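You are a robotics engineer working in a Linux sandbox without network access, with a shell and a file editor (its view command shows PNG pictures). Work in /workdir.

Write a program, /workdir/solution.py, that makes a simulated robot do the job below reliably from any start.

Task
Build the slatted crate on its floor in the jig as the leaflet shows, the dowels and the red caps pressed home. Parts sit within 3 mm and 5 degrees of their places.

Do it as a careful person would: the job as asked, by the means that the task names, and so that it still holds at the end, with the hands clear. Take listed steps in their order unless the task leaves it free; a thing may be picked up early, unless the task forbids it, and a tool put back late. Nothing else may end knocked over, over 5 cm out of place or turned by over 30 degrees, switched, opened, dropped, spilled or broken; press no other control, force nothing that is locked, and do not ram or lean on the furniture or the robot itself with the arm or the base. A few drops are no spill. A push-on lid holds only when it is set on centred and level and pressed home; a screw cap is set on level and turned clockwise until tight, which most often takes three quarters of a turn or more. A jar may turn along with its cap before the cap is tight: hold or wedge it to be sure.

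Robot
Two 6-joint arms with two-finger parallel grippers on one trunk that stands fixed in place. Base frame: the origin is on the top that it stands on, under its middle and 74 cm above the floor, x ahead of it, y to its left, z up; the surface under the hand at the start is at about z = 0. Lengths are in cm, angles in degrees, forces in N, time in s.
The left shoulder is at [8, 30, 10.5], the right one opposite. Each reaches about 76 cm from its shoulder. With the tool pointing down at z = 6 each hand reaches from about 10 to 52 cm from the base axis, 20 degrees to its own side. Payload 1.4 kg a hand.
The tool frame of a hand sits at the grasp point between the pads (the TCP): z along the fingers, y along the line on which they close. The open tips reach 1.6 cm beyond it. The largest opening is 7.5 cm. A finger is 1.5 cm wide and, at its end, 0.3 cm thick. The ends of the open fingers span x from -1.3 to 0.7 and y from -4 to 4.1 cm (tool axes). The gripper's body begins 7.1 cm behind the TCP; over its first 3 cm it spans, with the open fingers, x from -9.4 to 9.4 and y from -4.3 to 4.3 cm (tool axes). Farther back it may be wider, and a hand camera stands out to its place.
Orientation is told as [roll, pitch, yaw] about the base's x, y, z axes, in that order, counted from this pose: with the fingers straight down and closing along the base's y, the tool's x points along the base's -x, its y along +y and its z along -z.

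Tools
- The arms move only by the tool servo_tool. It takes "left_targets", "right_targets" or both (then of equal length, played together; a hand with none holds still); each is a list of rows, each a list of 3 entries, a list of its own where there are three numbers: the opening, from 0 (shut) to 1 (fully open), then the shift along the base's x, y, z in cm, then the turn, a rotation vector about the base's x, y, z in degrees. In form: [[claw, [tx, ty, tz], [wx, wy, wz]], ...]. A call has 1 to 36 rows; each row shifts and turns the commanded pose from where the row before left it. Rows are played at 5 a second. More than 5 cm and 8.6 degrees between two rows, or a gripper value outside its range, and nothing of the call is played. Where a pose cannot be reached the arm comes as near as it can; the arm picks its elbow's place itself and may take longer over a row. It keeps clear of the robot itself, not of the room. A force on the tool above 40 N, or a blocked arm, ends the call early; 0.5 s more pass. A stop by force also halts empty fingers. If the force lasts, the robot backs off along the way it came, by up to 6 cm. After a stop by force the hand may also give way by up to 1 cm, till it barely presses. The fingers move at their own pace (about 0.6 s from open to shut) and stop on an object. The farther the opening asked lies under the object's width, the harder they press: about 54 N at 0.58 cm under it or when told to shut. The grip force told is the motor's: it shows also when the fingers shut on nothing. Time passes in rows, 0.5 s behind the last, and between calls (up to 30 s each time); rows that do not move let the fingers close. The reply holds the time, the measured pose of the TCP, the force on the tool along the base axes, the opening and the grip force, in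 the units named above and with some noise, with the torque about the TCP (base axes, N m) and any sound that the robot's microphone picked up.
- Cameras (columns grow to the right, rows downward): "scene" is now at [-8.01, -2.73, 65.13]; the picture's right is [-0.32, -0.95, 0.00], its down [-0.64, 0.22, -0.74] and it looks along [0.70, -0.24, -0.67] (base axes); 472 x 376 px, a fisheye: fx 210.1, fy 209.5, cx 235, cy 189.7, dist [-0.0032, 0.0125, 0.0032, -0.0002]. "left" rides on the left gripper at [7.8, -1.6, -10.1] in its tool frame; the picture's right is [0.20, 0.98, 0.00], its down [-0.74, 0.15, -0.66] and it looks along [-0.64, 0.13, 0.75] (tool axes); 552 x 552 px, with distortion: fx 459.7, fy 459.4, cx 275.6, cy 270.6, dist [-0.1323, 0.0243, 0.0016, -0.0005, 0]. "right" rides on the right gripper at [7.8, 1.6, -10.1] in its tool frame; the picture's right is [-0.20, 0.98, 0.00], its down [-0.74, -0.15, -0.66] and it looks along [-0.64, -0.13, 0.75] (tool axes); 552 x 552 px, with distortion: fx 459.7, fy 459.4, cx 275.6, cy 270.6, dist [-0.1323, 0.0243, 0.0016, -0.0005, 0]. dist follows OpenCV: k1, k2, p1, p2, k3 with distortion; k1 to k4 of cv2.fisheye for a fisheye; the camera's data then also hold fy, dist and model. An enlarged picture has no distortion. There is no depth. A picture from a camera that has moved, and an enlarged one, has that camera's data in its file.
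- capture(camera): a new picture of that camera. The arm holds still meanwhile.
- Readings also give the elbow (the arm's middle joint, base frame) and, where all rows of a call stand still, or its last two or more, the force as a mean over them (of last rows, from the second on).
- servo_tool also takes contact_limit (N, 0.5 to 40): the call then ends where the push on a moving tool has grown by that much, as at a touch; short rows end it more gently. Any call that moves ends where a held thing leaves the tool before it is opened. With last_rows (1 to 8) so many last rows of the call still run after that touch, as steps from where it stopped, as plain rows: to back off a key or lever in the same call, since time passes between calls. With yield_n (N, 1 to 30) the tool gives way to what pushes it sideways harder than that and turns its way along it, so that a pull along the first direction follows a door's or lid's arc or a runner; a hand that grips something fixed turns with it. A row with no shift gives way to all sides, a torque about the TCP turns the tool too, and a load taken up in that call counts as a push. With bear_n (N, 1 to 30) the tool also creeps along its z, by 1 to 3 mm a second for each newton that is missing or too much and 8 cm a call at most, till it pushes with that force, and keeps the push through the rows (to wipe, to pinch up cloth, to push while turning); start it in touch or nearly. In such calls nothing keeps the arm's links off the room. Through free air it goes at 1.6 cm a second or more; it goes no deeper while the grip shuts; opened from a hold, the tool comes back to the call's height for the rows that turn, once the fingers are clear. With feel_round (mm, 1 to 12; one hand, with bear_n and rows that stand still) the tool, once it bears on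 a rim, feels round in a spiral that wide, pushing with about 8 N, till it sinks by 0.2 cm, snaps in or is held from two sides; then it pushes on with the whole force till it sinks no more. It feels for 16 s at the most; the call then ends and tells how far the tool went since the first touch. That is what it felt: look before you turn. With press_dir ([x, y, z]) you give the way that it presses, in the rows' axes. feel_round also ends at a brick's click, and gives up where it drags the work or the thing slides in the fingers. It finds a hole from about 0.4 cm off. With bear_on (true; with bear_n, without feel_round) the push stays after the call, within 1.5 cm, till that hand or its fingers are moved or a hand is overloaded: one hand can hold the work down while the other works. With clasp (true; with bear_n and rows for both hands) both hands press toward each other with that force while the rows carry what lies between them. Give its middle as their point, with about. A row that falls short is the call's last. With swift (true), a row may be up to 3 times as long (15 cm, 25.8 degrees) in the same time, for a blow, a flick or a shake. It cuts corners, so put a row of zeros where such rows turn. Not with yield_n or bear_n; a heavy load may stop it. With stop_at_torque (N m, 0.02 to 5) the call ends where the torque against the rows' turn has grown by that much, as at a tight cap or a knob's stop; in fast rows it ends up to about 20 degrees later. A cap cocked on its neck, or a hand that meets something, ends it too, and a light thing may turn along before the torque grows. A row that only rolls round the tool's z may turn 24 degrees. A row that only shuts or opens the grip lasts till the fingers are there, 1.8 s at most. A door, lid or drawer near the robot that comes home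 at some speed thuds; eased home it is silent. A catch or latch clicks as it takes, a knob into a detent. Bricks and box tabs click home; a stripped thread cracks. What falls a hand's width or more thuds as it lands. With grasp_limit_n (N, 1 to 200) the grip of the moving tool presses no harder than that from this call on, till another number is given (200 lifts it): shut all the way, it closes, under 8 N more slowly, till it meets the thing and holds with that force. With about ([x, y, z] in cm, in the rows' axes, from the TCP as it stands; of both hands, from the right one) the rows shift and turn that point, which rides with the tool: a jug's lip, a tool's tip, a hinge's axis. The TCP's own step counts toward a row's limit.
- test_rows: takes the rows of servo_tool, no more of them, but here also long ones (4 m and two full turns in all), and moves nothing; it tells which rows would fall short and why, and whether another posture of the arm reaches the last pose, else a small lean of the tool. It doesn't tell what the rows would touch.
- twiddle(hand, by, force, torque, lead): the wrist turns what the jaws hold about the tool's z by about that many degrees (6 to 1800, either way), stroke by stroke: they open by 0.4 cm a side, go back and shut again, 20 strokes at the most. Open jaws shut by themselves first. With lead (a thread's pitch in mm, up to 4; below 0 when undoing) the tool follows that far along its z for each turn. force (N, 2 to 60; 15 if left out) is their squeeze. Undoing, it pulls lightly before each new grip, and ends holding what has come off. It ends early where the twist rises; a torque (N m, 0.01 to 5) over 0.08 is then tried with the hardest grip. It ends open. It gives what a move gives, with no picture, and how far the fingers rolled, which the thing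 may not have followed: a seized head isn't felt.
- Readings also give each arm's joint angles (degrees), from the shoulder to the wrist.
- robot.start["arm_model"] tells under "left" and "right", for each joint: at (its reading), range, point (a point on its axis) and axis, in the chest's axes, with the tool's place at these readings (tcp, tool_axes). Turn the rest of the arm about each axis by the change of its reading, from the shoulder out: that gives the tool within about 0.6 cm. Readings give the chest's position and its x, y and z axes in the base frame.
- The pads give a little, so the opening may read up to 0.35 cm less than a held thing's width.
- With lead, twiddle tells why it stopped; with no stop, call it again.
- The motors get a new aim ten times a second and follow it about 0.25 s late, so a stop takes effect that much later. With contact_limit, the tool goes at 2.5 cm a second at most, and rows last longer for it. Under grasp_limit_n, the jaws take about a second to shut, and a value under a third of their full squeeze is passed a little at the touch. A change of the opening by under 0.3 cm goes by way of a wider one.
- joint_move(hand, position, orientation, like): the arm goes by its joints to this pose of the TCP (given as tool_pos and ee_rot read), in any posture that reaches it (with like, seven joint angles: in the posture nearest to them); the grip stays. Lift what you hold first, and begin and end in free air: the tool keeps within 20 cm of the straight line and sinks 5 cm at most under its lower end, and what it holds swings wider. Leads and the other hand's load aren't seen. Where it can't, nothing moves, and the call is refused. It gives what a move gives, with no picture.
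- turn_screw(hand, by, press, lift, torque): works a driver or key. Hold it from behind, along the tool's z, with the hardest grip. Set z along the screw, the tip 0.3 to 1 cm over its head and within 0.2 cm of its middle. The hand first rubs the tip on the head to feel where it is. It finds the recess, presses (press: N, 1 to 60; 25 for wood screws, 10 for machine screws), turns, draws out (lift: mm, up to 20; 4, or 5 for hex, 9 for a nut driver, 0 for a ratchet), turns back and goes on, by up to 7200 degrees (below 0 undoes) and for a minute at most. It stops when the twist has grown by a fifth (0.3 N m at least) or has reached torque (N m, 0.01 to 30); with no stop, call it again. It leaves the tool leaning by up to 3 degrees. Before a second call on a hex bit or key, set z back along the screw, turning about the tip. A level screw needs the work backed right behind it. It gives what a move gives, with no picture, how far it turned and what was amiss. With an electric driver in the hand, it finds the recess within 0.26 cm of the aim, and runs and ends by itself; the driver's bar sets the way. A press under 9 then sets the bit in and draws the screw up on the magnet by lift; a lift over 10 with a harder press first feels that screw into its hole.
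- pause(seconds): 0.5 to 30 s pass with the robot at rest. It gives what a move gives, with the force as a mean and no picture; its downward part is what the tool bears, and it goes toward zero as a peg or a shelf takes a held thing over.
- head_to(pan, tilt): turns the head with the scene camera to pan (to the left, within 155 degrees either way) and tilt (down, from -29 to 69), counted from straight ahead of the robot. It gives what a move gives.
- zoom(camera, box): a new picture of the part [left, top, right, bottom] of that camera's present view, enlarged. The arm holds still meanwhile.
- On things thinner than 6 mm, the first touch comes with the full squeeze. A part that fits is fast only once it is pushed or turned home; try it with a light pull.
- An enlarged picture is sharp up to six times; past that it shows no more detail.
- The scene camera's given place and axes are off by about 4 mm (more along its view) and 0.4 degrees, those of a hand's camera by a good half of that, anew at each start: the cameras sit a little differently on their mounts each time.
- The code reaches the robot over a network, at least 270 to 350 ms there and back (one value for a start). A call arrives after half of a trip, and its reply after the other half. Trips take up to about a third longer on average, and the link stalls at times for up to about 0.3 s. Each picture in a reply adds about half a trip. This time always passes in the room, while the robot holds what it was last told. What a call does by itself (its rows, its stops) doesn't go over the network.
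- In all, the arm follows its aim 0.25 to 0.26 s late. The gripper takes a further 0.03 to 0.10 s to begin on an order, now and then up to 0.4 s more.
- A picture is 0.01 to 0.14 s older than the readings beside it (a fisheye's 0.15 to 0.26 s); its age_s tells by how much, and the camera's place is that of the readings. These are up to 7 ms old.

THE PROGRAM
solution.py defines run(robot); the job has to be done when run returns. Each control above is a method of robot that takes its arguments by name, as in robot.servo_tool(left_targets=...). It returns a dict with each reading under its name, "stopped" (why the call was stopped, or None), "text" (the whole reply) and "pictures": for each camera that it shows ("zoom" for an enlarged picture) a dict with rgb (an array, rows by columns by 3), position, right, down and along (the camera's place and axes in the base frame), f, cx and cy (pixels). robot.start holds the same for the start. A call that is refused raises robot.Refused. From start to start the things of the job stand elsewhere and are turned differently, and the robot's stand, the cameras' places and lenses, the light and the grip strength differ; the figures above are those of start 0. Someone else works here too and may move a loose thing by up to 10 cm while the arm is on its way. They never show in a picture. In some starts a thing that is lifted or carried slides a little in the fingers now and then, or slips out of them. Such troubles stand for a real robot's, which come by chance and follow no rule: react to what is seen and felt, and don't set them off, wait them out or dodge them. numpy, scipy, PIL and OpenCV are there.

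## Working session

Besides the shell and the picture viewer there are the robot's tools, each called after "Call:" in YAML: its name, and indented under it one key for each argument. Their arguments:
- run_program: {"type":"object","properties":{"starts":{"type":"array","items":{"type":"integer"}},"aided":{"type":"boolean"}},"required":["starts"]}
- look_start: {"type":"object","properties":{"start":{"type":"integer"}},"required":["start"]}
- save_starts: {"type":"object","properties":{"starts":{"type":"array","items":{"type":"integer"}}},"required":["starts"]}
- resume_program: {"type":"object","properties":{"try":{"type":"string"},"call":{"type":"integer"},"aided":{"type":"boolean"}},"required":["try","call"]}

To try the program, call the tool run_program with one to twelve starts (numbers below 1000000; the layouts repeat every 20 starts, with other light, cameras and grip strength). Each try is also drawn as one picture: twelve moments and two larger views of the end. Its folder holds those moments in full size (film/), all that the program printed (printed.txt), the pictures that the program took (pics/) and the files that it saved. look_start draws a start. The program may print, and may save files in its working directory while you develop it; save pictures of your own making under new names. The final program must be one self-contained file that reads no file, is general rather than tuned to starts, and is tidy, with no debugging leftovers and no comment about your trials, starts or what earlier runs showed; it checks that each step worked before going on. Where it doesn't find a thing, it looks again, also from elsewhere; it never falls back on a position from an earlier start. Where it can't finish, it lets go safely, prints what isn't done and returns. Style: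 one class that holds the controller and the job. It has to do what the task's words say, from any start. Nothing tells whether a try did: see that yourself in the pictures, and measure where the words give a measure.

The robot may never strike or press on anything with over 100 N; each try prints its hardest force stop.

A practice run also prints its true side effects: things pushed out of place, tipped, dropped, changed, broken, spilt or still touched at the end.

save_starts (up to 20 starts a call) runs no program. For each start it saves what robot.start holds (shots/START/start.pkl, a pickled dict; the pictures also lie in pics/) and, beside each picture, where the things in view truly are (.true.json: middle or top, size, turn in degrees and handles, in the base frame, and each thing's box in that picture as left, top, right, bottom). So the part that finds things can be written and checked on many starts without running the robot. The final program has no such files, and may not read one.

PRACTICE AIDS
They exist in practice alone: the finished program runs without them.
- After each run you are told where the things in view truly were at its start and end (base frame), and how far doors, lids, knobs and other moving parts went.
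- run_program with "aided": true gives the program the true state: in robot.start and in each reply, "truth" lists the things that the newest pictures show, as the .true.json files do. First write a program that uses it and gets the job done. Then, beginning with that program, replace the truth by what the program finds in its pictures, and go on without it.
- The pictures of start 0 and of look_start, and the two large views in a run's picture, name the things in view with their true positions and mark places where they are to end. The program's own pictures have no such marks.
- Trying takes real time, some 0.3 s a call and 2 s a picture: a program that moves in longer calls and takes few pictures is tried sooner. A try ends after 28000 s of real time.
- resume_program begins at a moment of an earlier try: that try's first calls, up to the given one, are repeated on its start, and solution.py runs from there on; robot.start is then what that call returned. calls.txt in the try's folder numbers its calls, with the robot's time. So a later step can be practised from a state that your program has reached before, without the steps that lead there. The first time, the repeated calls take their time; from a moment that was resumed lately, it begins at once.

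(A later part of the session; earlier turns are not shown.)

```bash
cd /workdir && ls src && wc -l src/* && cat src/a_geo.py src/b_parts.py
```

```text
a_geo.py
b_parts.py
c_vis.py
d_map.py
e_grips.py
k_model.py
l_move.py
m_look.py
n_handle.py
o_mend.py
p_job.py
z_dev.py
   358 src/a_geo.py
   138 src/b_parts.py
   163 src/c_vis.py
   289 src/d_map.py
   156 src/e_grips.py
   296 src/k_model.py
   209 src/l_move.py
   275 src/m_look.py
   357 src/n_handle.py
   162 src/o_mend.py
   367 src/p_job.py
    91 src/z_dev.py
  2861 total
"""Builds the slatted crate: four dowels, six layers of slats, four caps.

One Kalman filter holds the errors of the arms and cameras and the poses of all
parts. Each picture corrects it, by fitting the parts' outlines to its edges.
Grasps and paths are planned against that model, and each step is checked by
sight, grip width and sound before the next. Lengths are in cm, angles in radians.
"""
import itertools
import math
from contextlib import contextmanager, suppress
from functools import lru_cache
from types import SimpleNamespace as Record

import cv2
import numpy as np
from numpy.lib.stride_tricks import sliding_window_view
from scipy import ndimage
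from scipy.sparse.csgraph import dijkstra
from scipy.spatial import ConvexHull, KDTree
from scipy.spatial.transform import Rotation

DEG = math.pi / 180
EX, EY, EZ = np.eye(3)
ORIGIN = np.zeros(3)


# ---------------------------------------------------------------- poses

def pose(R=np.eye(3), p=(0, 0, 0)):
    T = np.eye(4)
    T[:3, :3], T[:3, 3] = R, p
    return T


def turn(vector):
    return cv2.Rodrigues(np.asarray(vector, float))[0]


def turn_vector(R):
    return Rotation.from_matrix(R).as_rotvec()


def hinge(axis, angle, p=(0, 0, 0)):
    """The pose at p, turned about the x, y or z axis (0, 1, 2)."""
    T, i, j = np.eye(4), (axis + 1) % 3, (axis + 2) % 3
    T[i, i] = T[j, j] = math.cos(angle)
    T[j, i] = math.sin(angle)
    T[i, j], T[:3, 3] = -T[j, i], p
    return T


def inverse(T):
    return pose(T[:3, :3].T, -T[:3, 3] @ T[:3, :3])


def carry(T, points):
    return np.asarray(points, float) @ T[:3, :3].T + T[:3, 3]


def shifted(T, shift):
    return pose(T[:3, :3], T[:3, 3] + shift)


def small(step):
    """The pose for a shift and a turn vector, given as six numbers."""
    return pose(turn(step[3:]), step[:3])


def as_step(T):
    return np.r_[T[:3, 3], turn_vector(T[:3, :3])]


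def straight(A, B, shift=1.0, angle=4 * DEG):
    """Poses from A (left out) to B, in steps of at most this shift and angle."""
    step = as_step(inverse(A) @ B)
    count = int(max(size(step[:3]) / shift, size(step[3:]) / angle)) + 1
    return [A @ small(step * (k + 1) / count) for k in range(count)]


def servo_row(opening, A, B):
    return [opening / FULL_GAP, (B - A)[:3, 3].tolist(), (turn_vector(B[:3, :3] @ A[:3, :3].T) / DEG).tolist()]


def twist_map(T):
    """Takes a small step in the frame T to the same step in T's parent frame."""
    A = np.zeros((6, 6))
    A[:3, :3] = A[3:, 3:] = T[:3, :3]
    A[:3, 3:] = np.cross(T[:3, 3], T[:3, :3].T).T
    return A


def size(vectors):
    return np.linalg.norm(vectors, axis=-1)


def unit(vectors):
    return vectors / (size(vectors)[..., None] + 1e-12)


def heading(vector):
    return math.atan2(vector[1], vector[0])


def circle(count):
    angles = np.arange(count) * 2 * math.pi / count
    return np.c_[np.cos(angles), np.sin(angles), np.zeros(count)]


# ---------------------------------------------------------------- solids
# A solid is an array [piece, face, 4] of the planes that bound its convex pieces.

FACES = 8


def corners(low, high):
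    return np.array(list(itertools.product(*zip(low, high))), float)


def lattice(low, high, spacing):
    axes = [np.linspace(a, b, math.ceil((b - a) / spacing - 1e-6) + 1) for a, b in zip(low, high)]
    return np.stack(np.meshgrid(*axes, indexing="ij"), -1).reshape(-1, 3)


def block(low, high, *cuts):
    """A box, less what lies beyond the cuts (each a point and an outward direction)."""
    planes = [np.r_[-axis, a] for axis, a in zip(np.eye(3), low)]
    planes += [np.r_[axis, -b] for axis, b in zip(np.eye(3), high)]
    planes += [np.r_[out, -np.dot(out, point)] / size(out) for point, out in cuts]
    return np.array([planes + planes[:FACES - len(planes)]])


def column(radius, bottom, top):
    sides = np.c_[circle(6), np.full(6, -radius)]
    return np.array([np.r_[sides, [[0, 0, -1, bottom], [0, 0, 1, -top]]]])


def placed(solid, T):
    return solid @ inverse(T)


def beyond(solid, points):
    """How far each point lies outside each plane: [piece, face, point]."""
    flat = solid.reshape(-1, 4)
    return (flat[:, :3] @ points.T + flat[:, 3:]).reshape(len(solid), FACES, len(points))


def clearance(solid, balls):
    """The least gap between a solid and balls (x, y, z, radius)."""
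    if not len(balls):
        return 99.0
    return (beyond(solid, balls[:, :3]).max(1).min(0) - balls[:, 3]).min()


def hidden(solid, eye, points, margin=0.0):
    """Which points the solid, grown by the margin, hides from the eye."""
    if len(points) > 1000:
        return np.concatenate([hidden(solid, eye, some, margin) for some in np.array_split(points, len(points) // 500)])
    at_eye, at_point = beyond(solid, eye[None]) - margin, beyond(solid, points) - margin
    between = (at_eye.max((1, 2)) > 0) & ~((at_eye > 0) & (at_point > 0)).any(1).all(1)
    at_eye, at_point = at_eye[between], at_point[between]
    share = at_eye / (at_eye - at_point + 1e-12)
    enter = np.where(at_eye > 0, np.where(at_point > 0, 2, share), 0).max(1)
    leave = np.where((at_eye <= 0) & (at_point > 0), share, 1).min(1)
    return (enter < leave).any(0)


def grown(solid, margin):
    return solid - np.array([0, 0, 0, margin])


def balls_at(points, radius):
    return np.c_[points, np.broadcast_to(radius, len(points))]


def carry_balls(T, balls):
    return np.c_[carry(T, balls[:, :3]), balls[:, 3]]


# ---------------------------------------------------------------- the arms

SIDE = {"left": 1.0, "right": -1.0}
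OTHER = {"left": "right", "right": "left"}
FOOT = {hand: np.array([6.0, 30 * side, 0]) for hand, side in SIDE.items()}
PLATE_HALF, COLUMN_HEIGHT = np.array([3.6, 10.0]), 6.5
SHOULDER_OUT, SHOULDER_UP = 2.0, 10.5
UPPER_ARM, FOREARM, FOREARM_BEND, WRIST = 26.4, 25.224, 13.76 * DEG, 7.35
FOREARM_END = FOREARM * np.array([-math.sin(FOREARM_BEND), 0, math.cos(FOREARM_BEND)])
TOOL_TIP = np.array([4.4, 0, 16.675])
JOINT_MIN = np.array([-148, -88, 27, -88, 8, -118]) * DEG
JOINT_MAX = np.array([173, 118, 165, 88, 172, 118]) * DEG
STIFFNESS = np.array([250, 370, 370, 12.5, 10, 6]) * 100.0        # N cm per radian
FRICTION_LAG = np.array([0.06, 0.18, 0.09, 0.39, 0.38, 0.48]) * DEG
FULL_GAP = 7.5
POINT_DOWN = np.diag([-1.0, 1.0, -1.0, 1.0])
CAMERA_MOUNT = {
    "left": small(np.r_[7.82, -1.61, -10.03, np.array([-34.36, -27.95, 74.66]) * DEG]),
    "right": small(np.r_[7.82, 1.61, -10.03, np.array([-29.51, -36.24, 96.78]) * DEG]),
}
LINK_SOLIDS = [
    block((-4, -4.5, -10.5), (5.5, 4.5, 4)),
    block((-3.3, -3.5, -3), (3.3, 3.5, 29.7)),
    np.r_[block((-9.2, -4.8, -3.5), (3.4, 4.8, 9), ((3.4, 0, 1.5), (1, 0, 1)), ((-9.2, 0, 4), (-1, 0, -1))),
          block((-9, -3.4, 6), (-3, 3.4, 27.5))],
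    np.r_[block((-3.2, -3.8, -3.2), (3.2, 3.8, 4.5)), block((-8.3, -3.2, 2), (-2.5, 3.2, 10.4))],
]
PALM_SOLID = np.r_[
    block((-9.7, -4.5, -9.2), (0.8, 4.5, -6.3)),
    placed(column(2.9, -20, -9), pose(p=(-4.4, 0, 0))),
]
FINGER_SOLID = np.r_[
    block((-7.5, 0, -0.5), (0.65, 0.6, 1.65), ((-0.7, 0, 1.65), (-1, 0, 0.89)), ((0, 0.28, 1.65), (0, 1, 0.15))),
    block((-7.5, 0, -6.3), (0.65, 2, -0.5), ((-0.7, 0, 1.65), (-1, 0, 0.89)), ((0, 0.6, -0.5), (0, 1, 0.29))),
    block((-9.8, 0, -6.3), (-4.5, 2, -3.2), ((-5, 0, -3.2), (-0.38, 0, 1))),
]


def link_poses(arm, q):
    """The frames behind each of the six joints, then the tool's."""
    side = SIDE[arm.hand]
    steps = [
        arm.parent.T @ hinge(2, -side * q[0], SHOULDER_UP * EZ),
        hinge(1, q[1], (SHOULDER_OUT, 0, 0)),
        hinge(1, q[2], (0, 0, UPPER_ARM)),
        hinge(1, q[3], FOREARM_END),
        hinge(0, -side * (q[4] - math.pi / 2), (0, 0, WRIST)),
        hinge(2, -side * q[5]),
        pose(p=TOOL_TIP),
    ]
    return np.array(list(itertools.accumulate(steps, np.matmul)))


def tool_pose(arm, q):
    return link_poses(arm, q)[6]


def body_poses(arm, q):
    """Where the links are in the room: the foot is bolted down, and its fitted place only explains the readings."""
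    links = link_poses(arm, q)
    bolted = joints_for(arm.told, links[6])
    return links if bolted is None else link_poses(arm.told, bolted)


def joint_twists(arm, links):
    """The step of the tool, in the base frame, per radian of each joint."""
    side = SIDE[arm.hand]
    axes = links[range(6), :3, [2, 1, 1, 1, 0, 2]] * np.array([[-side], [1], [1], [1], [-side], [-side]])
    return np.r_[np.cross(links[:6, :3, 3], axes).T, axes.T]


def levers(arm, links, point):
    """The torque on each joint per newton that pushes down on the point."""
    twists = joint_twists(arm, links)
    return -(twists[2] + twists[3] * point[1] - twists[4] * point[0])


def joints_for(arm, T):
    """The joint angles for a tool pose; None beyond the arm's length."""
    side, foot = SIDE[arm.hand], arm.parent.T
    R = foot[:3, :3].T @ T[:3, :3]
    x, y, z = (T[:3, 3] - foot[:3, 3]) @ foot[:3, :3] - R @ TOOL_TIP
    swing = math.atan2(y, x)
    R = hinge(2, -swing)[:3, :3] @ R
    pitch = math.atan2(R[0, 2], R[2, 2]) % (2 * math.pi)
    R = hinge(1, -pitch)[:3, :3] @ R
    out = math.hypot(x, y) - SHOULDER_OUT - WRIST * math.sin(pitch)
    up = z - SHOULDER_UP - WRIST * math.cos(pitch)
    cosine = (out * out + up * up - UPPER_ARM ** 2 - FOREARM ** 2) / (2 * UPPER_ARM * FOREARM)
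    if abs(cosine) >= 1:
        return None
    elbow = math.acos(cosine)
    shoulder = math.atan2(out, up) - math.atan2(FOREARM * math.sin(elbow), UPPER_ARM + FOREARM * cosine)
    elbow += FOREARM_BEND
    return np.array([-side * swing, shoulder, elbow, pitch - shoulder - elbow,
                     math.pi / 2 - side * math.atan2(-R[1, 2], R[2, 2]), -side * math.atan2(-R[0, 1], R[0, 0])])


def joint_room(arm, q):
    """The angle that is left to the nearest joint stop."""
    return min((q - arm.offset - JOINT_MIN).min(), (JOINT_MAX + arm.offset - q).min())


def within_stops(arm, q, margin):
    return q.clip(JOINT_MIN + arm.offset + margin, JOINT_MAX + arm.offset - margin)


def reaching(arm, q, point, target):
    """The posture with the same wrist that takes a point of the tool frame to a target close by."""
    for _ in range(2):
        links = link_poses(arm, q)
        twists, here = joint_twists(arm, links)[:, :3], carry(links[6], point)
        q = q + np.r_[np.linalg.solve(twists[:3] + np.cross(twists[3:].T, here).T, target - here), 0, 0, 0]
    return q


def eased(arm, q):
    """The posture kept off the joints' stops, with the fingertips in the same place."""
    return reaching(arm, within_stops(arm, q, DEG), EZ, carry(tool_pose(arm, q), EZ))


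def aimed(p, yaw, pitch=0.0, roll=0.0):
    """A tool pose: fingers down, their tips then pitched toward the yaw's heading."""
    return hinge(2, yaw, p) @ hinge(0, roll) @ hinge(1, -pitch) @ POINT_DOWN


@lru_cache(maxsize=None)
def gripper(hand, gap):
    """The hand's solid in the tool frame, and the points of it that can lie lowest."""
    side = -SIDE[hand]
    finger = placed(FINGER_SOLID, pose(p=(0, gap / 2, 0)))
    camera = corners((-1.35, -1.35, -2.7), (1.35, 1.35, 0.05))
    strut = placed(block((1, -0.6, -12.7), (12.5, 0.6, -10.7)), hinge(2, side * 0.137, (-4.4, 0, 0)))
    solid = np.r_[finger, finger * [1, -1, 1, 1], PALM_SOLID, strut,
                  placed(block(camera[0], camera[-1]), CAMERA_MOUNT[hand])]
    tips = corners((-0.7, -gap / 2 - 0.28, 1.65), (0.65, gap / 2 + 0.28, 1.65))[::2]
    wide = max(4.5, gap / 2 + 2)
    bulges = np.r_[corners((-9.8, -wide, -9.2), (0.8, wide, -5.1)), carry(CAMERA_MOUNT[hand], camera)]
    return Record(solid=solid, tips=tips, bulges=bulges)


def arm_solid(links):
    return np.concatenate([placed(solid, T) for solid, T in zip(LINK_SOLIDS, links)])


def arm_balls(arm, links):
    """Balls that cover an arm from its shoulder to its hand."""
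    spans = [(0, (1.2, -1.3, -0.3), (1.2, 1.3, -0.3), 2, 4), (1, (0, 0, 0), (0, 0, 21), 5, 3.7),
             (2, (0, 0, 0), (-6, 0, 6), 3, 5.5), (2, (-6, 0, 10), (-6, 0, 24.5), 5, 4.2),
             (3, (-6, 0, 7), (0, 0, 7), 3, 4), (6, (-4.4, 0, -14), (-4.4, 0, -8), 3, 4),
             (6, (-7.5, 0, -7), (-1.5, 0, -7), 3, 5.5), (6, (-2, 0, -3), (0, 0, 0), 2, 4),
             (6, (1, 0, -11.5), (8.6, -1.8 * SIDE[arm.hand], -11), 3, 2.3)]
    return np.concatenate([balls_at(carry(links[k], np.linspace(a, b, n)), r) for k, a, b, n, r in spans])


def own_balls(links):
    """Balls that cover the shoulder, the upper arm and, the last three, the elbow: what a hand can meet."""
    return np.r_[balls_at(carry(links[0], [(1.2, -1.3, -0.3), (1.2, 1.3, -0.3)]), 4.0),
                 balls_at(carry(links[1], np.outer(np.arange(0, 26, 3.5), EZ)), 3.3),
                 balls_at(carry(links[2], np.outer((0.1, 0.3, 0.5), FOREARM_END)), 4.0)]


def elbow_room(points):
    """How far points on the table are outside the zone round the arms' feet in which no hand can grip."""
    offsets = np.abs([(points - foot)[..., :2] for foot in FOOT.values()])
    return np.minimum(size((offsets - PLATE_HALF).clip(0)) - 3.2, size(offsets) - 11.6).min(0)


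@lru_cache(maxsize=None)
def stand_balls():
    """Balls that cover the scene camera's mast and the arms' feet, from the rim of each plate up to its column."""
    points = lattice((-2.7, -9, 0), (2.7, 9, 5.4), 0.9)
    rise = points[:, 2] / COLUMN_HEIGHT
    beyond = np.abs(points[:, :2]) - np.outer(1 - rise, PLATE_HALF)
    depth = PLATE_HALF[0] * rise - size(beyond.clip(0)) - beyond.max(1).clip(None, 0)
    feet = [points[(depth > 0.8) & (depth < 1.75)] + foot for foot in FOOT.values()]
    columns = [lattice((0, 0, 3), (0, 0, 7), 2) + foot for foot in FOOT.values()]
    return np.r_[balls_at(np.concatenate(feet + [circle(20) * 4.3 + EZ]), 1.0),
                 balls_at(np.concatenate(columns + [np.linspace((0, 0, 3), (-13, 0, 60), 20)]), 3.6)]


# ---------------------------------------------------------------- the kit
# A bar's frame is in the middle of its slat, x along it. The floor's is between
# its four holes, level with their mouths. Dowels and caps have theirs at the foot.

SLAT_HALF_WIDTH, SLAT_THICK = 1.2, 1.6
DOWEL_LENGTH, DOWEL_RADIUS, DOWEL_DEPTH = 12.4, 0.5, 1.6
CAP_HEIGHT, CAP_RADIUS, CAP_DEPTH = 2.1, 1.2, 1.2
SNAP_TRAVEL, HOLE_PLAY = 0.4, 0.05
FLOOR_TOP, RACK_FOOT, RACK_TOP = 2.8, 0.6, 3.2
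DOWEL_TOP = DOWEL_LENGTH - DOWEL_DEPTH
SOCKETS = np.array([[6.0, 10, 0], [6, -10, 0], [-6, 10, 0], [-6, -10, 0]])
LONG_SIDES, SHORT_SIDES = [[0, 1], [2, 3]], [[0, 2], [1, 3]]
EDGE_ROUNDING = np.array([[0.01, 0.01, 0.09], [-0.01, -0.01, -0.01]])
LAYERS = ["long", "short", "green", "short", "long", "handle"]


def leaflet():
    """The places of the parts, in the order in which they are fitted."""
    steps = [("dowel", [socket], 0.0, -DOWEL_DEPTH) for socket in range(len(SOCKETS))]
    for layer, kind in enumerate(LAYERS):
        steps += [(kind, side, DOWEL_TOP, layer * SLAT_THICK) for side in (SHORT_SIDES if layer % 2 else LONG_SIDES)]
    steps += [("cap", [socket], DOWEL_TOP, DOWEL_TOP - CAP_DEPTH) for socket in range(len(SOCKETS))]
    return [Record(kind=kind, sockets=at, mouth=mouth, level=level, part=None) for kind, at, mouth, level in steps]


def edge_marks(a, b, spacing=0.7, inset=0.25, most=22):
    """Points along an edge, short of its ends, each with the edge's direction."""
    a, b = np.array(a, float), np.array(b, float)
    along = unit(b - a)
    count = int(np.clip(size(b - a) / spacing, 4, most))
    return np.c_[np.linspace(a + inset * along, b - inset * along, count), np.tile(along, (count, 1))]


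def box_balls(low, high):
    """Points along a box's edges, and balls that fill it."""
    low, high = np.array(low, float), np.array(high, float)
    points = lattice(low, high, 0.81)
    on_edge = (np.isclose(points, low) | np.isclose(points, high)).sum(1) > 1
    radius = (high - low).min() / 2
    return np.r_[balls_at(points[on_edge], 0.0), balls_at(lattice(low + radius, high - radius, 1.5), radius)]


def box_shape(name, colour, boxes, holes=(), reach=0.0, plain=()):
    """A part made of boxes; holes are (centre, radius, 1 in a top face or -1 in a bottom face)."""
    edges = []
    for low, high in boxes:
        span = np.array([low, high]) + EDGE_ROUNDING
        for axis, first, second in itertools.product(range(3), (0, 1), (0, 1)):
            u, v = (axis + 1) % 3, (axis + 2) % 3
            ends = span.copy()
            ends[:, u], ends[:, v] = span[first, u], span[second, v]
            normals = np.eye(3)[[u, v]] * [[2 * first - 1], [2 * second - 1]]
            edges.append(Record(marks=edge_marks(*ends), normals=normals, widths=(span[1] - span[0])[[v, u]]))
    boxes = list(boxes) + list(plain)
    label = name if len(boxes) > 1 else name + " slat"
    return Record(name=name, label=label, colour=colour, edges=edges, holes=holes, rings=None, reach=reach,
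                  solid=np.concatenate([block(*box) for box in boxes]),
                  hull=np.concatenate([corners(*box) for box in boxes]),
                  balls=np.concatenate([box_balls(*box) for box in boxes]))


def bar_shape(name, colour, reach, extra=(), plain=()):
    half = np.array([reach + 2, SLAT_HALF_WIDTH, SLAT_THICK / 2])
    holes = [(np.array([end * reach, 0, face * half[2]]), 0.54, face) for face in (1, -1) for end in (1, -1)]
    return box_shape(name, colour, [(-half, half), *extra], holes, reach, plain)


def round_shape(name, colour, profile):
    """A turned part, from its radius at each height."""
    rings = np.concatenate([circle(32) * radius + height * EZ for height, radius in profile])
    top, radius = np.max(profile, 0)
    if top > 4 * radius:
        balls = balls_at(lattice((0, 0, 0.4), (0, 0, top - 0.4), 0.4), radius)
    else:
        balls = balls_at(np.r_[rings[::2], rings[::4] * [0.5, 0.5, 1], [[0, 0, 0], [0, 0, top]]], 0.0)
    return Record(name=name, label=name, colour=colour, edges=[], holes=(), rings=rings, reach=0.0,
                  solid=column(radius, 0, top), hull=rings[::4], balls=balls)


BATTENS = [((-8, y - 1.2, -1.6), (8, y + 1.2, 0)) for y in (-10, 10)]
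SHAPES = {shape.name: shape for shape in [
    bar_shape("long", "wood", 10.0),
    bar_shape("green", "green", 10.0),
    bar_shape("short", "wood", 6.0),
    bar_shape("handle", "brown", 6.0, [((-4, -0.7, 2.6), (4, 0.7, 3.8))],
              [((-4, -0.7, 0.8), (-2.8, 0.7, 2.6)), ((2.8, -0.7, 0.8), (4, 0.7, 2.6))]),
    round_shape("dowel", "wood", [(0, 0.39), (0.11, DOWEL_RADIUS), (12.29, DOWEL_RADIUS), (DOWEL_LENGTH, 0.39)]),
    round_shape("cap", "red", [(0, CAP_RADIUS), (1.5, CAP_RADIUS), (CAP_HEIGHT, 0.6)]),
    box_shape("floor", "wood", BATTENS, [(socket, 0.52, 1) for socket in SOCKETS],
              plain=[((-8, -12, -2.2), (8, 12, -1.62))]),
]}
JIG_BOXES = [((-10.2, -14.2, -2.8), (10.2, 14.2, -2.25)),
             ((8.2, -8.8, -2.2), (9.8, 8.8, -0.9)), ((-9.8, -8.8, -2.2), (-8.2, 8.8, -0.9)),
             ((-4.5, 12.2, -2.2), (4.5, 13.8, -0.9)), ((-4.5, -13.8, -2.2), (4.5, -12.2, -0.9))]
RACK_BOX, RACK_HOLES = ((-9.6, -1.8, 0), (9.6, 1.8, RACK_TOP)), np.array([-7.5, -2.5, 2.5, 7.5])
FINGER_OUTLINE = [(-1.91, 0, 0), (-0.49, 0, 1.54), (0.62, 0, 1.54), (0.62, 0.28, 1.54), (0.62, 0.55, 0)]


def finger_outline():
    """The edges of the open fingers that their own camera sees against the room."""
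    line = np.array(FINGER_OUTLINE) + FULL_GAP / 2 * EY
    return [edge_marks(a * flip, b * flip, 0.25, 0.08)
            for flip in ([1, 1, 1], [1, -1, 1]) for a, b in zip(line, line[1:])]


def outline(shape, eye, focal):
    """The edges of a part that face the eye (in the part's frame), each as rows of point and direction."""
    if shape.rings is not None:
        return round_outline(shape.rings, eye)
    lines = []
    for edge in shape.edges:
        sight = eye - edge.marks[:, :3]
        pixels = sight @ edge.normals.T * edge.widths * focal / (sight ** 2).sum(1, keepdims=True)
        narrow, wide = pixels.min(1), pixels.max(1)
        lines.append(edge.marks[(wide > 3) & ((narrow < 0) | (narrow > 3.5))])
    for centre, radius, face in shape.holes:
        if unit(eye - centre)[2] * face > 0.3:
            lines.append(np.c_[centre + radius * circle(16), np.cross(EZ, circle(16))])
    return lines


def round_outline(rings, eye):
    sight = unit(rings.mean(0) - eye)
    across = unit(np.cross(sight, EZ + 1e-3 * EX))
    rays = rings - eye
    flat = rays @ np.array([across, np.cross(sight, across)]).T / (rays @ sight)[:, None]
    rim = rings[ConvexHull(flat).vertices]
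    lines, ends = [], []
    for a, b in zip(rim, np.roll(rim, -1, 0)):
        if size(b - a) > 1:
            lines.append(edge_marks(a, b, 0.26, 0.15, 46))
        else:
            ends.append(np.r_[(a + b) / 2, unit(b - a)])
    ends = np.array(ends)
    upper = ends[:, 2] > rings[:, 2].max() / 2
    return lines + [ends[upper], ends[~upper]]
```

```bash
cd /workdir && cat src/n_handle.py
```

```text
    # ------------------------------------------------------------ picking up and putting down
    # A goal lists the tracks that would do for a part, each with its cost. A track is a list of the part's poses.

    def way_out(self, arm, T, moves, gap, balls):
        """The first of these moves (inward, up, tilt) that takes the tool clear from a pose; the pose it ends in."""
        inward = unit((FOOT[arm.hand] - T[:3, 3]) * [1, 1, 0])
        for margin, (back, up, tilt) in itertools.product((1.1, 0.3), moves):
            end = pose(turn(np.cross(EZ, inward) * tilt * DEG) @ T[:3, :3], T[:3, 3] + back * inward + up * EZ)
            if self.posture(arm, end, [gap], balls, margin) is not None and all(
                    self.posture(arm, U, [gap], balls, 0.15) is not None for U in straight(T, end, 1.2)[:-1]):
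                return end
        return None

    def plan_pick(self, arm, thing, hold, scene, limit):
        """The cheapest way, under a limit, for an arm to get this hold on a thing where it lies; or None."""
        shape, lying, options = thing.shape, self.where(thing), []
        for cost, T in grasps(shape, lying, hold, scene.leans):
            q = self.posture(arm, T, [], None)
            if q is not None:
                options.append((cost + strain(arm, q) / 2 + self.dislike(arm, q), T, q))
        width = width_in(shape, hold)
        racked = shape.name == "dowel" and not is_fallen(shape, lying)
        lifts = [(0, RACK_TOP + 0.8 - lying[2, 3], 0)] if racked else APPROACHES
        for cost, T, q in sorted(options, key=lambda entry: entry[0]):
            if cost >= limit or self.room(arm, q, width, scene.others) < 0.25:
                continue
            skew, roll = np.abs(T[:3, 1] @ lying[:3, :3])[::2] * bool(shape.reach)
            for gap in [7.0] if skew > 0.1 else [3.6] if 0.07 < roll < 0.5 else max(width, 2.4) + np.array([2, 1.2]):
                if self.room(arm, q, gap, scene.all) >= 0.25:
                    above = self.way_out(arm, T, APPROACHES, gap, scene.all)
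                    lift = None if above is None else self.way_out(arm, T, lifts, width, scene.others)
                    if lift is not None and all(self.allows(arm, U, gap, scene.spare) for U in (T, above, lift)):
                        return Record(cost=cost, arm=arm, thing=thing, gap=gap, above=above, lift=lift, grasp=T)
        return None

    def dislike(self, arm, q):
        """The cost of a posture that is like those in which the arm has had a setback."""
        return sum(2.0 for other in arm.shunned if size(q - other) < 14 * DEG)

    def plan_place(self, arm, shape, hold, goal, balls, margin=1.0):
        """The goal's best track for an arm with this hold, with its cost; or None."""
        options, width = [], width_in(shape, hold)
        for cost, track in goal:
            postures = list(itertools.takewhile(lambda q: q is not None and joint_room(arm, q) > 3 * DEG * margin,
                                                (joints_for(arm, T @ hold) for T in track)))
            if len(postures) == len(track):
                cramp = max(0.0, 8 - elbow_room((track @ hold)[:, :3, 3]).min()) / 2
                options.append((cost + cramp + max(strain(arm, q) + self.dislike(arm, q) for q in postures),
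                                track, postures))
        for cost, track, postures in sorted(options, key=lambda entry: entry[0]):
            if all(self.room(arm, q, width + extra, balls) > 0.3 * margin for q in postures for extra in (0, 1)):
                return cost, track
        return None

    def plan_fetch(self, things, goal=None, last_resort=False):
        """The cheapest pick of one of these things; with a goal, one whose hold also serves there."""
        best, least = None, np.inf
        leans, spare = (ALL_LEANS, 0.0) if last_resort else (SLIGHT_LEANS if goal else STEEP_LEANS, 0.7)
        for thing in things:
            scene = Record(all=self.obstacles(), others=self.obstacles(thing), leans=leans, spare=spare)
            lying = self.where(thing)
            for (cost, hold), arm in itertools.product(holds(thing.shape, lying), self.arms.values()):
                if size(lying[:3, 3] - FOOT[arm.hand]) > 76 or cost >= least or goal and is_sideways(hold):
                    continue
                place = self.plan_place(arm, thing.shape, hold, goal, scene.others) if goal else (0.0,)
                if place is not None and cost + place[0] < least:
                    pick = self.plan_pick(arm, thing, hold, scene, least - cost - place[0])
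                    if pick is not None:
                        pick.cost += cost + place[0]
                        best, least = pick, pick.cost
        return best

    def loosen_lying(self, thing, shift, angle):
        """Admits that a thing may have leant over where it is stuck in, or slid on what it lies on."""
        R = self.where(thing)[:3, :3]
        propped = np.abs(R[2]).max() < math.cos(2 * DEG)
        if thing.parent is not None:
            self.loosen(thing, (shift / 5, shift / 5, 0), (angle, angle, 0))
        else:
            self.loosen(thing, shift * (EX + EY + propped * EZ), angle * (EZ + propped * (EX + EY)), axes=R.T)

    def check_lying(self, arm, thing, planned, *others):
        """Sees that a thing is still about where a pick was planned; returns the change of its pose."""
        view = self.hand_view(arm)
        self.study(view, thing, *others)
        self.loosen_lying(thing, 0.15, DEG)
        seen = self.sight(view, thing, 0.35)
        if not seen:
            self.loosen_lying(thing, 0.6, 3 * DEG)
            seen = self.sight(view, thing, 0.4) or self.sight(self.scene_view(planned[:3, 3], 15), thing, 0.4)
        if not seen and not thing.fitted:
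            thing.missed = LOST
            raise RuntimeError(f"the {thing.shape.label} isn't where it was")
        if size((self.where(thing) - planned)[:3, 3]) > 1.0 or size((self.where(thing) - planned)[:3, 0]) > 0.1:
            raise RuntimeError(f"the {thing.shape.label} has moved")
        return self.where(thing) @ inverse(planned)

    def pick(self, plan):
        """Looks at the thing on the way down and grips it; lifts a loose one and sees how it lies in the fingers."""
        arm, thing = plan.arm, plan.thing
        planned = self.where(thing)
        self.attempt = arm, joints_for(arm, plan.grasp)
        self.make_way(arm, [joints_for(arm, T) for T in (plan.above, plan.grasp, plan.lift)])
        if not all(self.allows(arm, T, plan.gap) for T in (plan.grasp, plan.above, plan.lift)):
            raise RuntimeError("the robot's own body is in the way")
        self.travel(arm, joints_for(arm, plan.above), plan.gap)
        change = self.check_lying(arm, thing, planned)
        self.glide(arm, change @ straight(plan.grasp, plan.above, 0.5)[5])
        change = self.check_lying(arm, thing, planned, *self.things)
        self.glide(arm, change @ plan.grasp)
        self.settle(arm, EZ, carry(change @ plan.grasp, EZ), 0.07 if thing.parent else 0.12)
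        self.grip(arm, thing)
        if not thing.fitted:
            if self.is_in_the_way(thing):
                self.raise_load(arm)
            else:
                self.glide(arm, change @ plan.lift, 0.8)
            self.check_load(arm)
        return arm

    def grip(self, arm, thing):
        """Shuts the fingers on a thing, which centres it between the pads and squares it, but for a bar's roll."""
        shape = thing.shape
        arm.width = width_in(shape, inverse(self.where(thing)) @ self.where(arm))
        self.set_fingers(arm, 0.0)
        if abs(arm.gap + 0.12 - arm.width) > 0.3:
            self.set_fingers(arm, 0.0)
        if abs(arm.gap + 0.12 - arm.width) > 0.3:
            thing.missed = LOST
            raise RuntimeError(f"the fingers didn't close on the {shape.label}")
        tool = self.where(arm)
        T = inverse(tool) @ self.where(thing)
        across = unit(EY - T[:3, 2] * T[1, 2])
        if shape.reach or abs(T[1, 2]) > 0.7:
            across = max((*T[:3, 1:3].T, *-T[:3, 1:3].T), key=lambda axis: axis[1])
        axis = np.cross(across, EY)
        pivot = EZ + across * ((carry(T, middle_of(shape)) - EZ) @ across)
        swing = unit(axis) * math.asin(size(axis))
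        roll = swing @ T[:3, 0] if shape.reach else 0.0
        R = turn(swing - 0.6 * roll * T[:3, 0])
        self.attach(thing, arm, tool @ pose(R, pivot * [1, 0, 1] - R @ pivot) @ T, 0.03 + abs(roll) / 3, 0.7 * DEG)
        self.loosen(thing, 0, 0.35 * roll * EX)
        arm.load, arm.doubts, thing.missed = thing, 2 * (abs(roll) > 9 * DEG), 0
        self.loosen_load(arm, 0.12, 1.5 * DEG)

    def loosen_load(self, arm, shift, angle, skew=0.07):
        """A held thing can slide along the pads and turn about the line between them; askew, it turns any way."""
        T = arm.load.T
        skew += 4 * min(abs(T[1, 2]), size(T[1, :2]))
        self.loosen(arm.load, (shift, 0.003, shift), (angle * skew, angle, angle * skew),
                    axes=T[:3, :3].T, pivot=carry(inverse(T), 0.7 * EZ))

    def check_load(self, arm):
        """Makes sure that the hand still has its load and finds its pose in the fingers; returns the picture."""
        thing = arm.load
        if arm.gap < arm.width - 0.5:
            raise RuntimeError(f"the {thing.shape.label} slipped out of the fingers")
        view = self.hand_view(arm)
        self.loosen_load(arm, 0.03, 0.4 * DEG)
        if self.sight(view, thing, 0.33) is False:
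            self.find_in_hand(arm, self.outside_views(arm) + [view])
        return view

    def outside_views(self, arm):
        """Pictures of a hand's load and what is under it, by the other hand if it is out and by the scene camera."""
        other, point, work = self.arms[OTHER[arm.hand]], self.where(arm.load)[:3, 3], self.on_floor(5 * EZ)
        views = [] if self.is_parked(other) else [self.hand_view(other)]
        return views + [self.scene_view(point + (work - point) / max(3, size(work - point) / 5), 15)]

    def find_in_hand(self, arm, views):
        """Finds by these pictures how a load lies that may have slid or turned far in the fingers."""
        thing = arm.load

        def suppose(angle):
            if angle is not None:
                thing.T = hinge(1, angle * DEG, EZ) @ shifted(thing.T, -EZ)
                self.loosen(thing, 0.06, (0.3 + 4 * EX * bool(thing.shape.reach)) * DEG, anew=True)
                self.loosen_load(arm, 0.5, 3 * DEG, 0.5)

        hurdles = {None: 0.2, **{angle: 0.33 + abs(angle) / 700 for angle in range(-54, 55, 6)}}
        if not self.adopt_likeliest(thing, views, suppose, hurdles):
            raise RuntimeError(f"the {thing.shape.label} lies askew in the fingers")

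    def carry_to(self, arm, track):
        """Takes the load to the start of a track, with the other arm out of the way of all of it."""
        postures = [joints_for(arm, T @ inverse(arm.load.T)) for T in track]
        self.attempt = arm, postures[0]
        self.make_way(arm, postures)
        self.travel(arm, postures[0])

    def release(self, arm, parent, T, shift, angle):
        """Opens the fingers a little, and draws them out if one is under the load. That is then expected at T."""
        thing, arm.load, tool = arm.load, None, self.where(arm)
        self.attach(thing, parent, T, shift, angle)
        self.set_fingers(arm, arm.width + 1.0)
        if abs(tool[2, 1]) > 0.4:
            self.glide(arm, shifted(tool, -3.8 * tool[:3, 2]), 0.5, learn=0)

    def withdraw(self, arm):
        """Opens the fingers as far as there is room and takes the hand straight out from the work."""
        balls, q, T = self.obstacles(), self.true_joints(arm), self.where(arm)
        gap = max((arm.opening, 3.8, 4.6), key=lambda gap: round(self.room(arm, q, gap, balls), 1) + gap / 100)
        if gap > arm.opening + 0.3:
            self.set_fingers(arm, gap)
        out = self.way_out(arm, T, APPROACHES, arm.opening, balls)
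        if out is None:
            out = tool_pose(arm, q + DETOURS[0])
        self.make_way(arm, [joints_for(arm, out)])
        self.glide(arm, out, 1.2, learn=0)

    def fetch(self, kind, goal):
        """Gets a part of this kind in hand, held so that it can go to the goal, by way of the table if need be."""
        for _ in range(5):
            arm = next((arm for arm in self.arms.values() if arm.load), None)
            if arm is None:
                parts = self.loose(kind)
                parts = [part for part in parts if self.is_in_the_way(part)] or parts
                plan = self.plan_fetch(parts, goal) or self.plan_fetch(parts)
                plan = plan or self.plan_fetch(parts, last_resort=True)
                if plan is None:
                    self.drag_nearer(parts)
                    raise RuntimeError(f"no {SHAPES[kind].label} was within reach")
                arm = self.pick(plan)
            wanted, hold = arm.load.shape.name == kind, inverse(arm.load.T)
            sound = wanted and arm.doubts < 2 and not is_sideways(hold)
            if sound and self.plan_place(arm, SHAPES[kind], hold, goal, self.obstacles(), 0.4):
                return arm
            self.set_down(arm, goal if wanted else None)
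        raise RuntimeError(f"no hold on the {SHAPES[kind].label} serves")

    def bare_spots(self, shape):
        """Places and headings on the bare table at which a part can lie with room round it."""
        balls, half = self.obstacles(), np.ptp(shape.hull, axis=0).max() / 2 - 1.2
        taken = KDTree(np.r_[balls[balls[:, 2] < 8, :2], self.unsafe[:, :2]])
        line, spots, found = np.outer(np.linspace(-half, half, 9), EX), lattice((9, -66, 0), (54, 66, 0), 3.0), []
        spots = spots[np.minimum(*(size(spots - foot) for foot in FOOT.values())) > 19]
        for yaw in np.arange(0, 180, 22.5 if half > 1 else 180) * DEG:
            room = taken.query((spots[:, None] + carry(hinge(2, yaw), line))[..., :2])[0].min(1)
            found += [(max(0.0, 5.5 - r), hinge(2, yaw, p)) for p, r in zip(spots, room) if r > 3.4]
        return found

    def plan_set_down(self, arm, goal):
        """A pose in which to let go of the load, and the one it will lie in, fit to be picked for the goal."""
        thing, shape, balls = arm.load, arm.load.shape, self.obstacles()
        taker = self.nearest_arms(goal[0][1][-1][:3, 3])[0] if goal else arm
        held, best, tried = thing.T, None, 0
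        tipped = letting_go(shape, inverse(held))

        def rank(entry):
            mine, theirs = (entry[1][:3, 3] - FOOT[one.hand] for one in (arm, taker))
            radial = abs(unit(theirs) @ entry[1][:3, 0])
            return 3 * entry[0] + abs(size(theirs) - 34) + abs(size(mine) - 36) / 2 - 6 * radial

        for _, spot in sorted(self.bare_spots(shape), key=rank):
            poses = [T @ tipped for T in alike(SHAPES["cap" if shape.name == "cap" else "long"], spot)]
            place = self.plan_place(arm, shape, inverse(held), [(0.0, descent(T, 4.5, 0.3)) for T in poses], balls)
            if place is None:
                continue
            T = shifted(place[1][-1], -0.3 * EZ)
            middle = carry(T, middle_of(shape)) * [1, 1, 0]
            lying = T if is_fallen(shape, tipped) else upright(T, middle - shape.hull[:, 2].min() * EZ)
            thing.parent, thing.T, arm.load = None, lying, None
            try:
                plan = goal and self.plan_fetch([thing], goal)
            finally:
                thing.parent, thing.T, arm.load = arm, held, thing
            cost, tried = plan.cost if plan else 99, tried + 1
            best = (cost, T, lying) if best is None or cost < best[0] else best
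            if goal is None or best[0] < 2 + tried / 3 or tried > 30:
                break
        if best is None:
            raise RuntimeError(f"there is no room to put the {shape.label} down")
        return best[1:]

    def set_down(self, arm, goal=None):
        """Lays the load on the table. One that is held sideways is tipped so that it falls upright."""
        thing = arm.load
        spot, lying = self.plan_set_down(arm, goal)
        self.carry_to(arm, descent(spot, 4.5, 0.3))
        self.study(self.check_load(arm), thing)
        self.glide(arm, shifted(spot, 0.08 * EZ) @ inverse(thing.T), 0.8, learn=0)
        self.release(arm, None, lying, 0.01, 0.002)
        self.loosen_lying(thing, *((1.0, 8 * DEG) if spot[2, 2] < 0.99 else (0.3, 2 * DEG)))
        self.withdraw(arm)
        self.study(self.hand_view(arm))

    def set_down_loads(self):
        for arm in self.arms.values():
            if arm.load:
                self.set_down(arm)

    def strokes(self, shape, cap):
        """The goal of a slat that is to push a cap away from an arm's foot, to where there is room to grip it."""
        start, balls, goal = self.where(cap)[:3, 3] * [1, 1, 0], self.obstacles(cap), []
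        balls = balls[size(balls[:, :3] - start) < 45]
        taken = KDTree(np.r_[balls[balls[:, 2] < 8, :2], self.unsafe[:, :2]])
        for way in circle(24):
            path = start + np.outer(np.arange(1, 18), way)
            room = taken.query(path[:, :2])[0]
            passable = np.logical_and.accumulate(room > min(2.2, taken.query(start[:2])[0] - 0.05))
            costs = np.arange(len(path)) / 8 + (5 - room).clip(0) + (3.5 - elbow_room(path)).clip(0)
            costs[~passable | (room < 2.7) | (elbow_room(path) < 0.4)] = np.inf
            for side, (tilt, overhang) in itertools.product((1, -1), RAKES) if costs.min() < np.inf else ():
                track = stroke(shape, start, path[costs.argmin()], side, tilt * DEG, overhang)
                gap = min(clearance(placed(shape.solid, T), balls) for T in track[:2] + straight(track[1], track[-2]))
                if gap > 0.4:
                    cost = costs.min() + (tilt / 18) ** 2 + 2 * max(0.0, 1.5 - gap) + 1.5 / overhang
                    goal += [(cost, [T @ hinge(2, spin) for T in track]) for spin in (0, math.pi)]
        return sorted(goal, key=lambda entry: entry[0])[:120]

    def plan_rake(self):
        """A cap that lies too close to an arm's foot, the strokes that free it, and the pick of a slat for them."""
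        for cap, kind in itertools.product(self.loose("cap"), ("long", "green", "short")):
            if elbow_room(self.where(cap)[:3, 3]) < 0 and self.loose(kind):
                goal = self.strokes(SHAPES[kind], cap)
                plan = goal and self.plan_fetch(self.loose(kind), goal)
                if plan:
                    return cap, goal, plan
        return None

    def rake(self, cap, goal, plan):
        """Pushes a cap with the side of a slat, lays the slat down, and sees where the cap has got to."""
        arm = self.pick(plan)
        slat, start = arm.load, self.where(cap)
        balls = self.obstacles()
        places = filter(None, (self.plan_place(arm, slat.shape, inverse(slat.T), [way], balls, 0.4) for way in goal))
        for cost, track in sorted(places, key=lambda place: place[0]):
            if all(self.allows(arm, T @ inverse(slat.T), arm.width, 0.3) for T in track[:3]):
                break
        else:
            raise RuntimeError(f"the {slat.shape.label} is held badly for pushing a cap")
        self.say("  rake", cost, start[:3, 3], track[1][:3, 3], track[-2][:3, 3], track[1][:3, 0] * 10)  #DEV
        self.carry_to(arm, track)
        self.loosen_load(arm, 0.1, DEG)
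        self.study(self.check_load(arm), slat)
        self.study(self.scene_view(track[1][:3, 3], 18))
        cap.missed = LOST
        for T in (track[1], track[-2], track[-1]):
            self.glide(arm, T @ inverse(slat.T), 0.5)
        push = (track[-2] - track[1])[:3, 3]
        self.attach(cap, None, shifted(start, push - 0.9 * unit(push)), 0.01, 0.002)
        self.loosen_lying(cap, 0.8, 0.0)
        arm.shunned.append(self.attempt[1])
        self.set_down(arm)
        if self.post(arm, cap.T[:3, 3] + lattice((-2, -2, 1), (2, 2, 1), 2), (18, 24, 32), (45, 60, 75)):
            self.study(self.hand_view(arm))

    def rake_out(self):
        """Gets the caps away from the arms' feet while there is a slat to do it with."""
        for _ in range(6):
            self.set_down_loads()
            self.find_lost(self.todo[-1])
            work = self.plan_rake()
            if work is None:
                return
            self.rake(*work)
```

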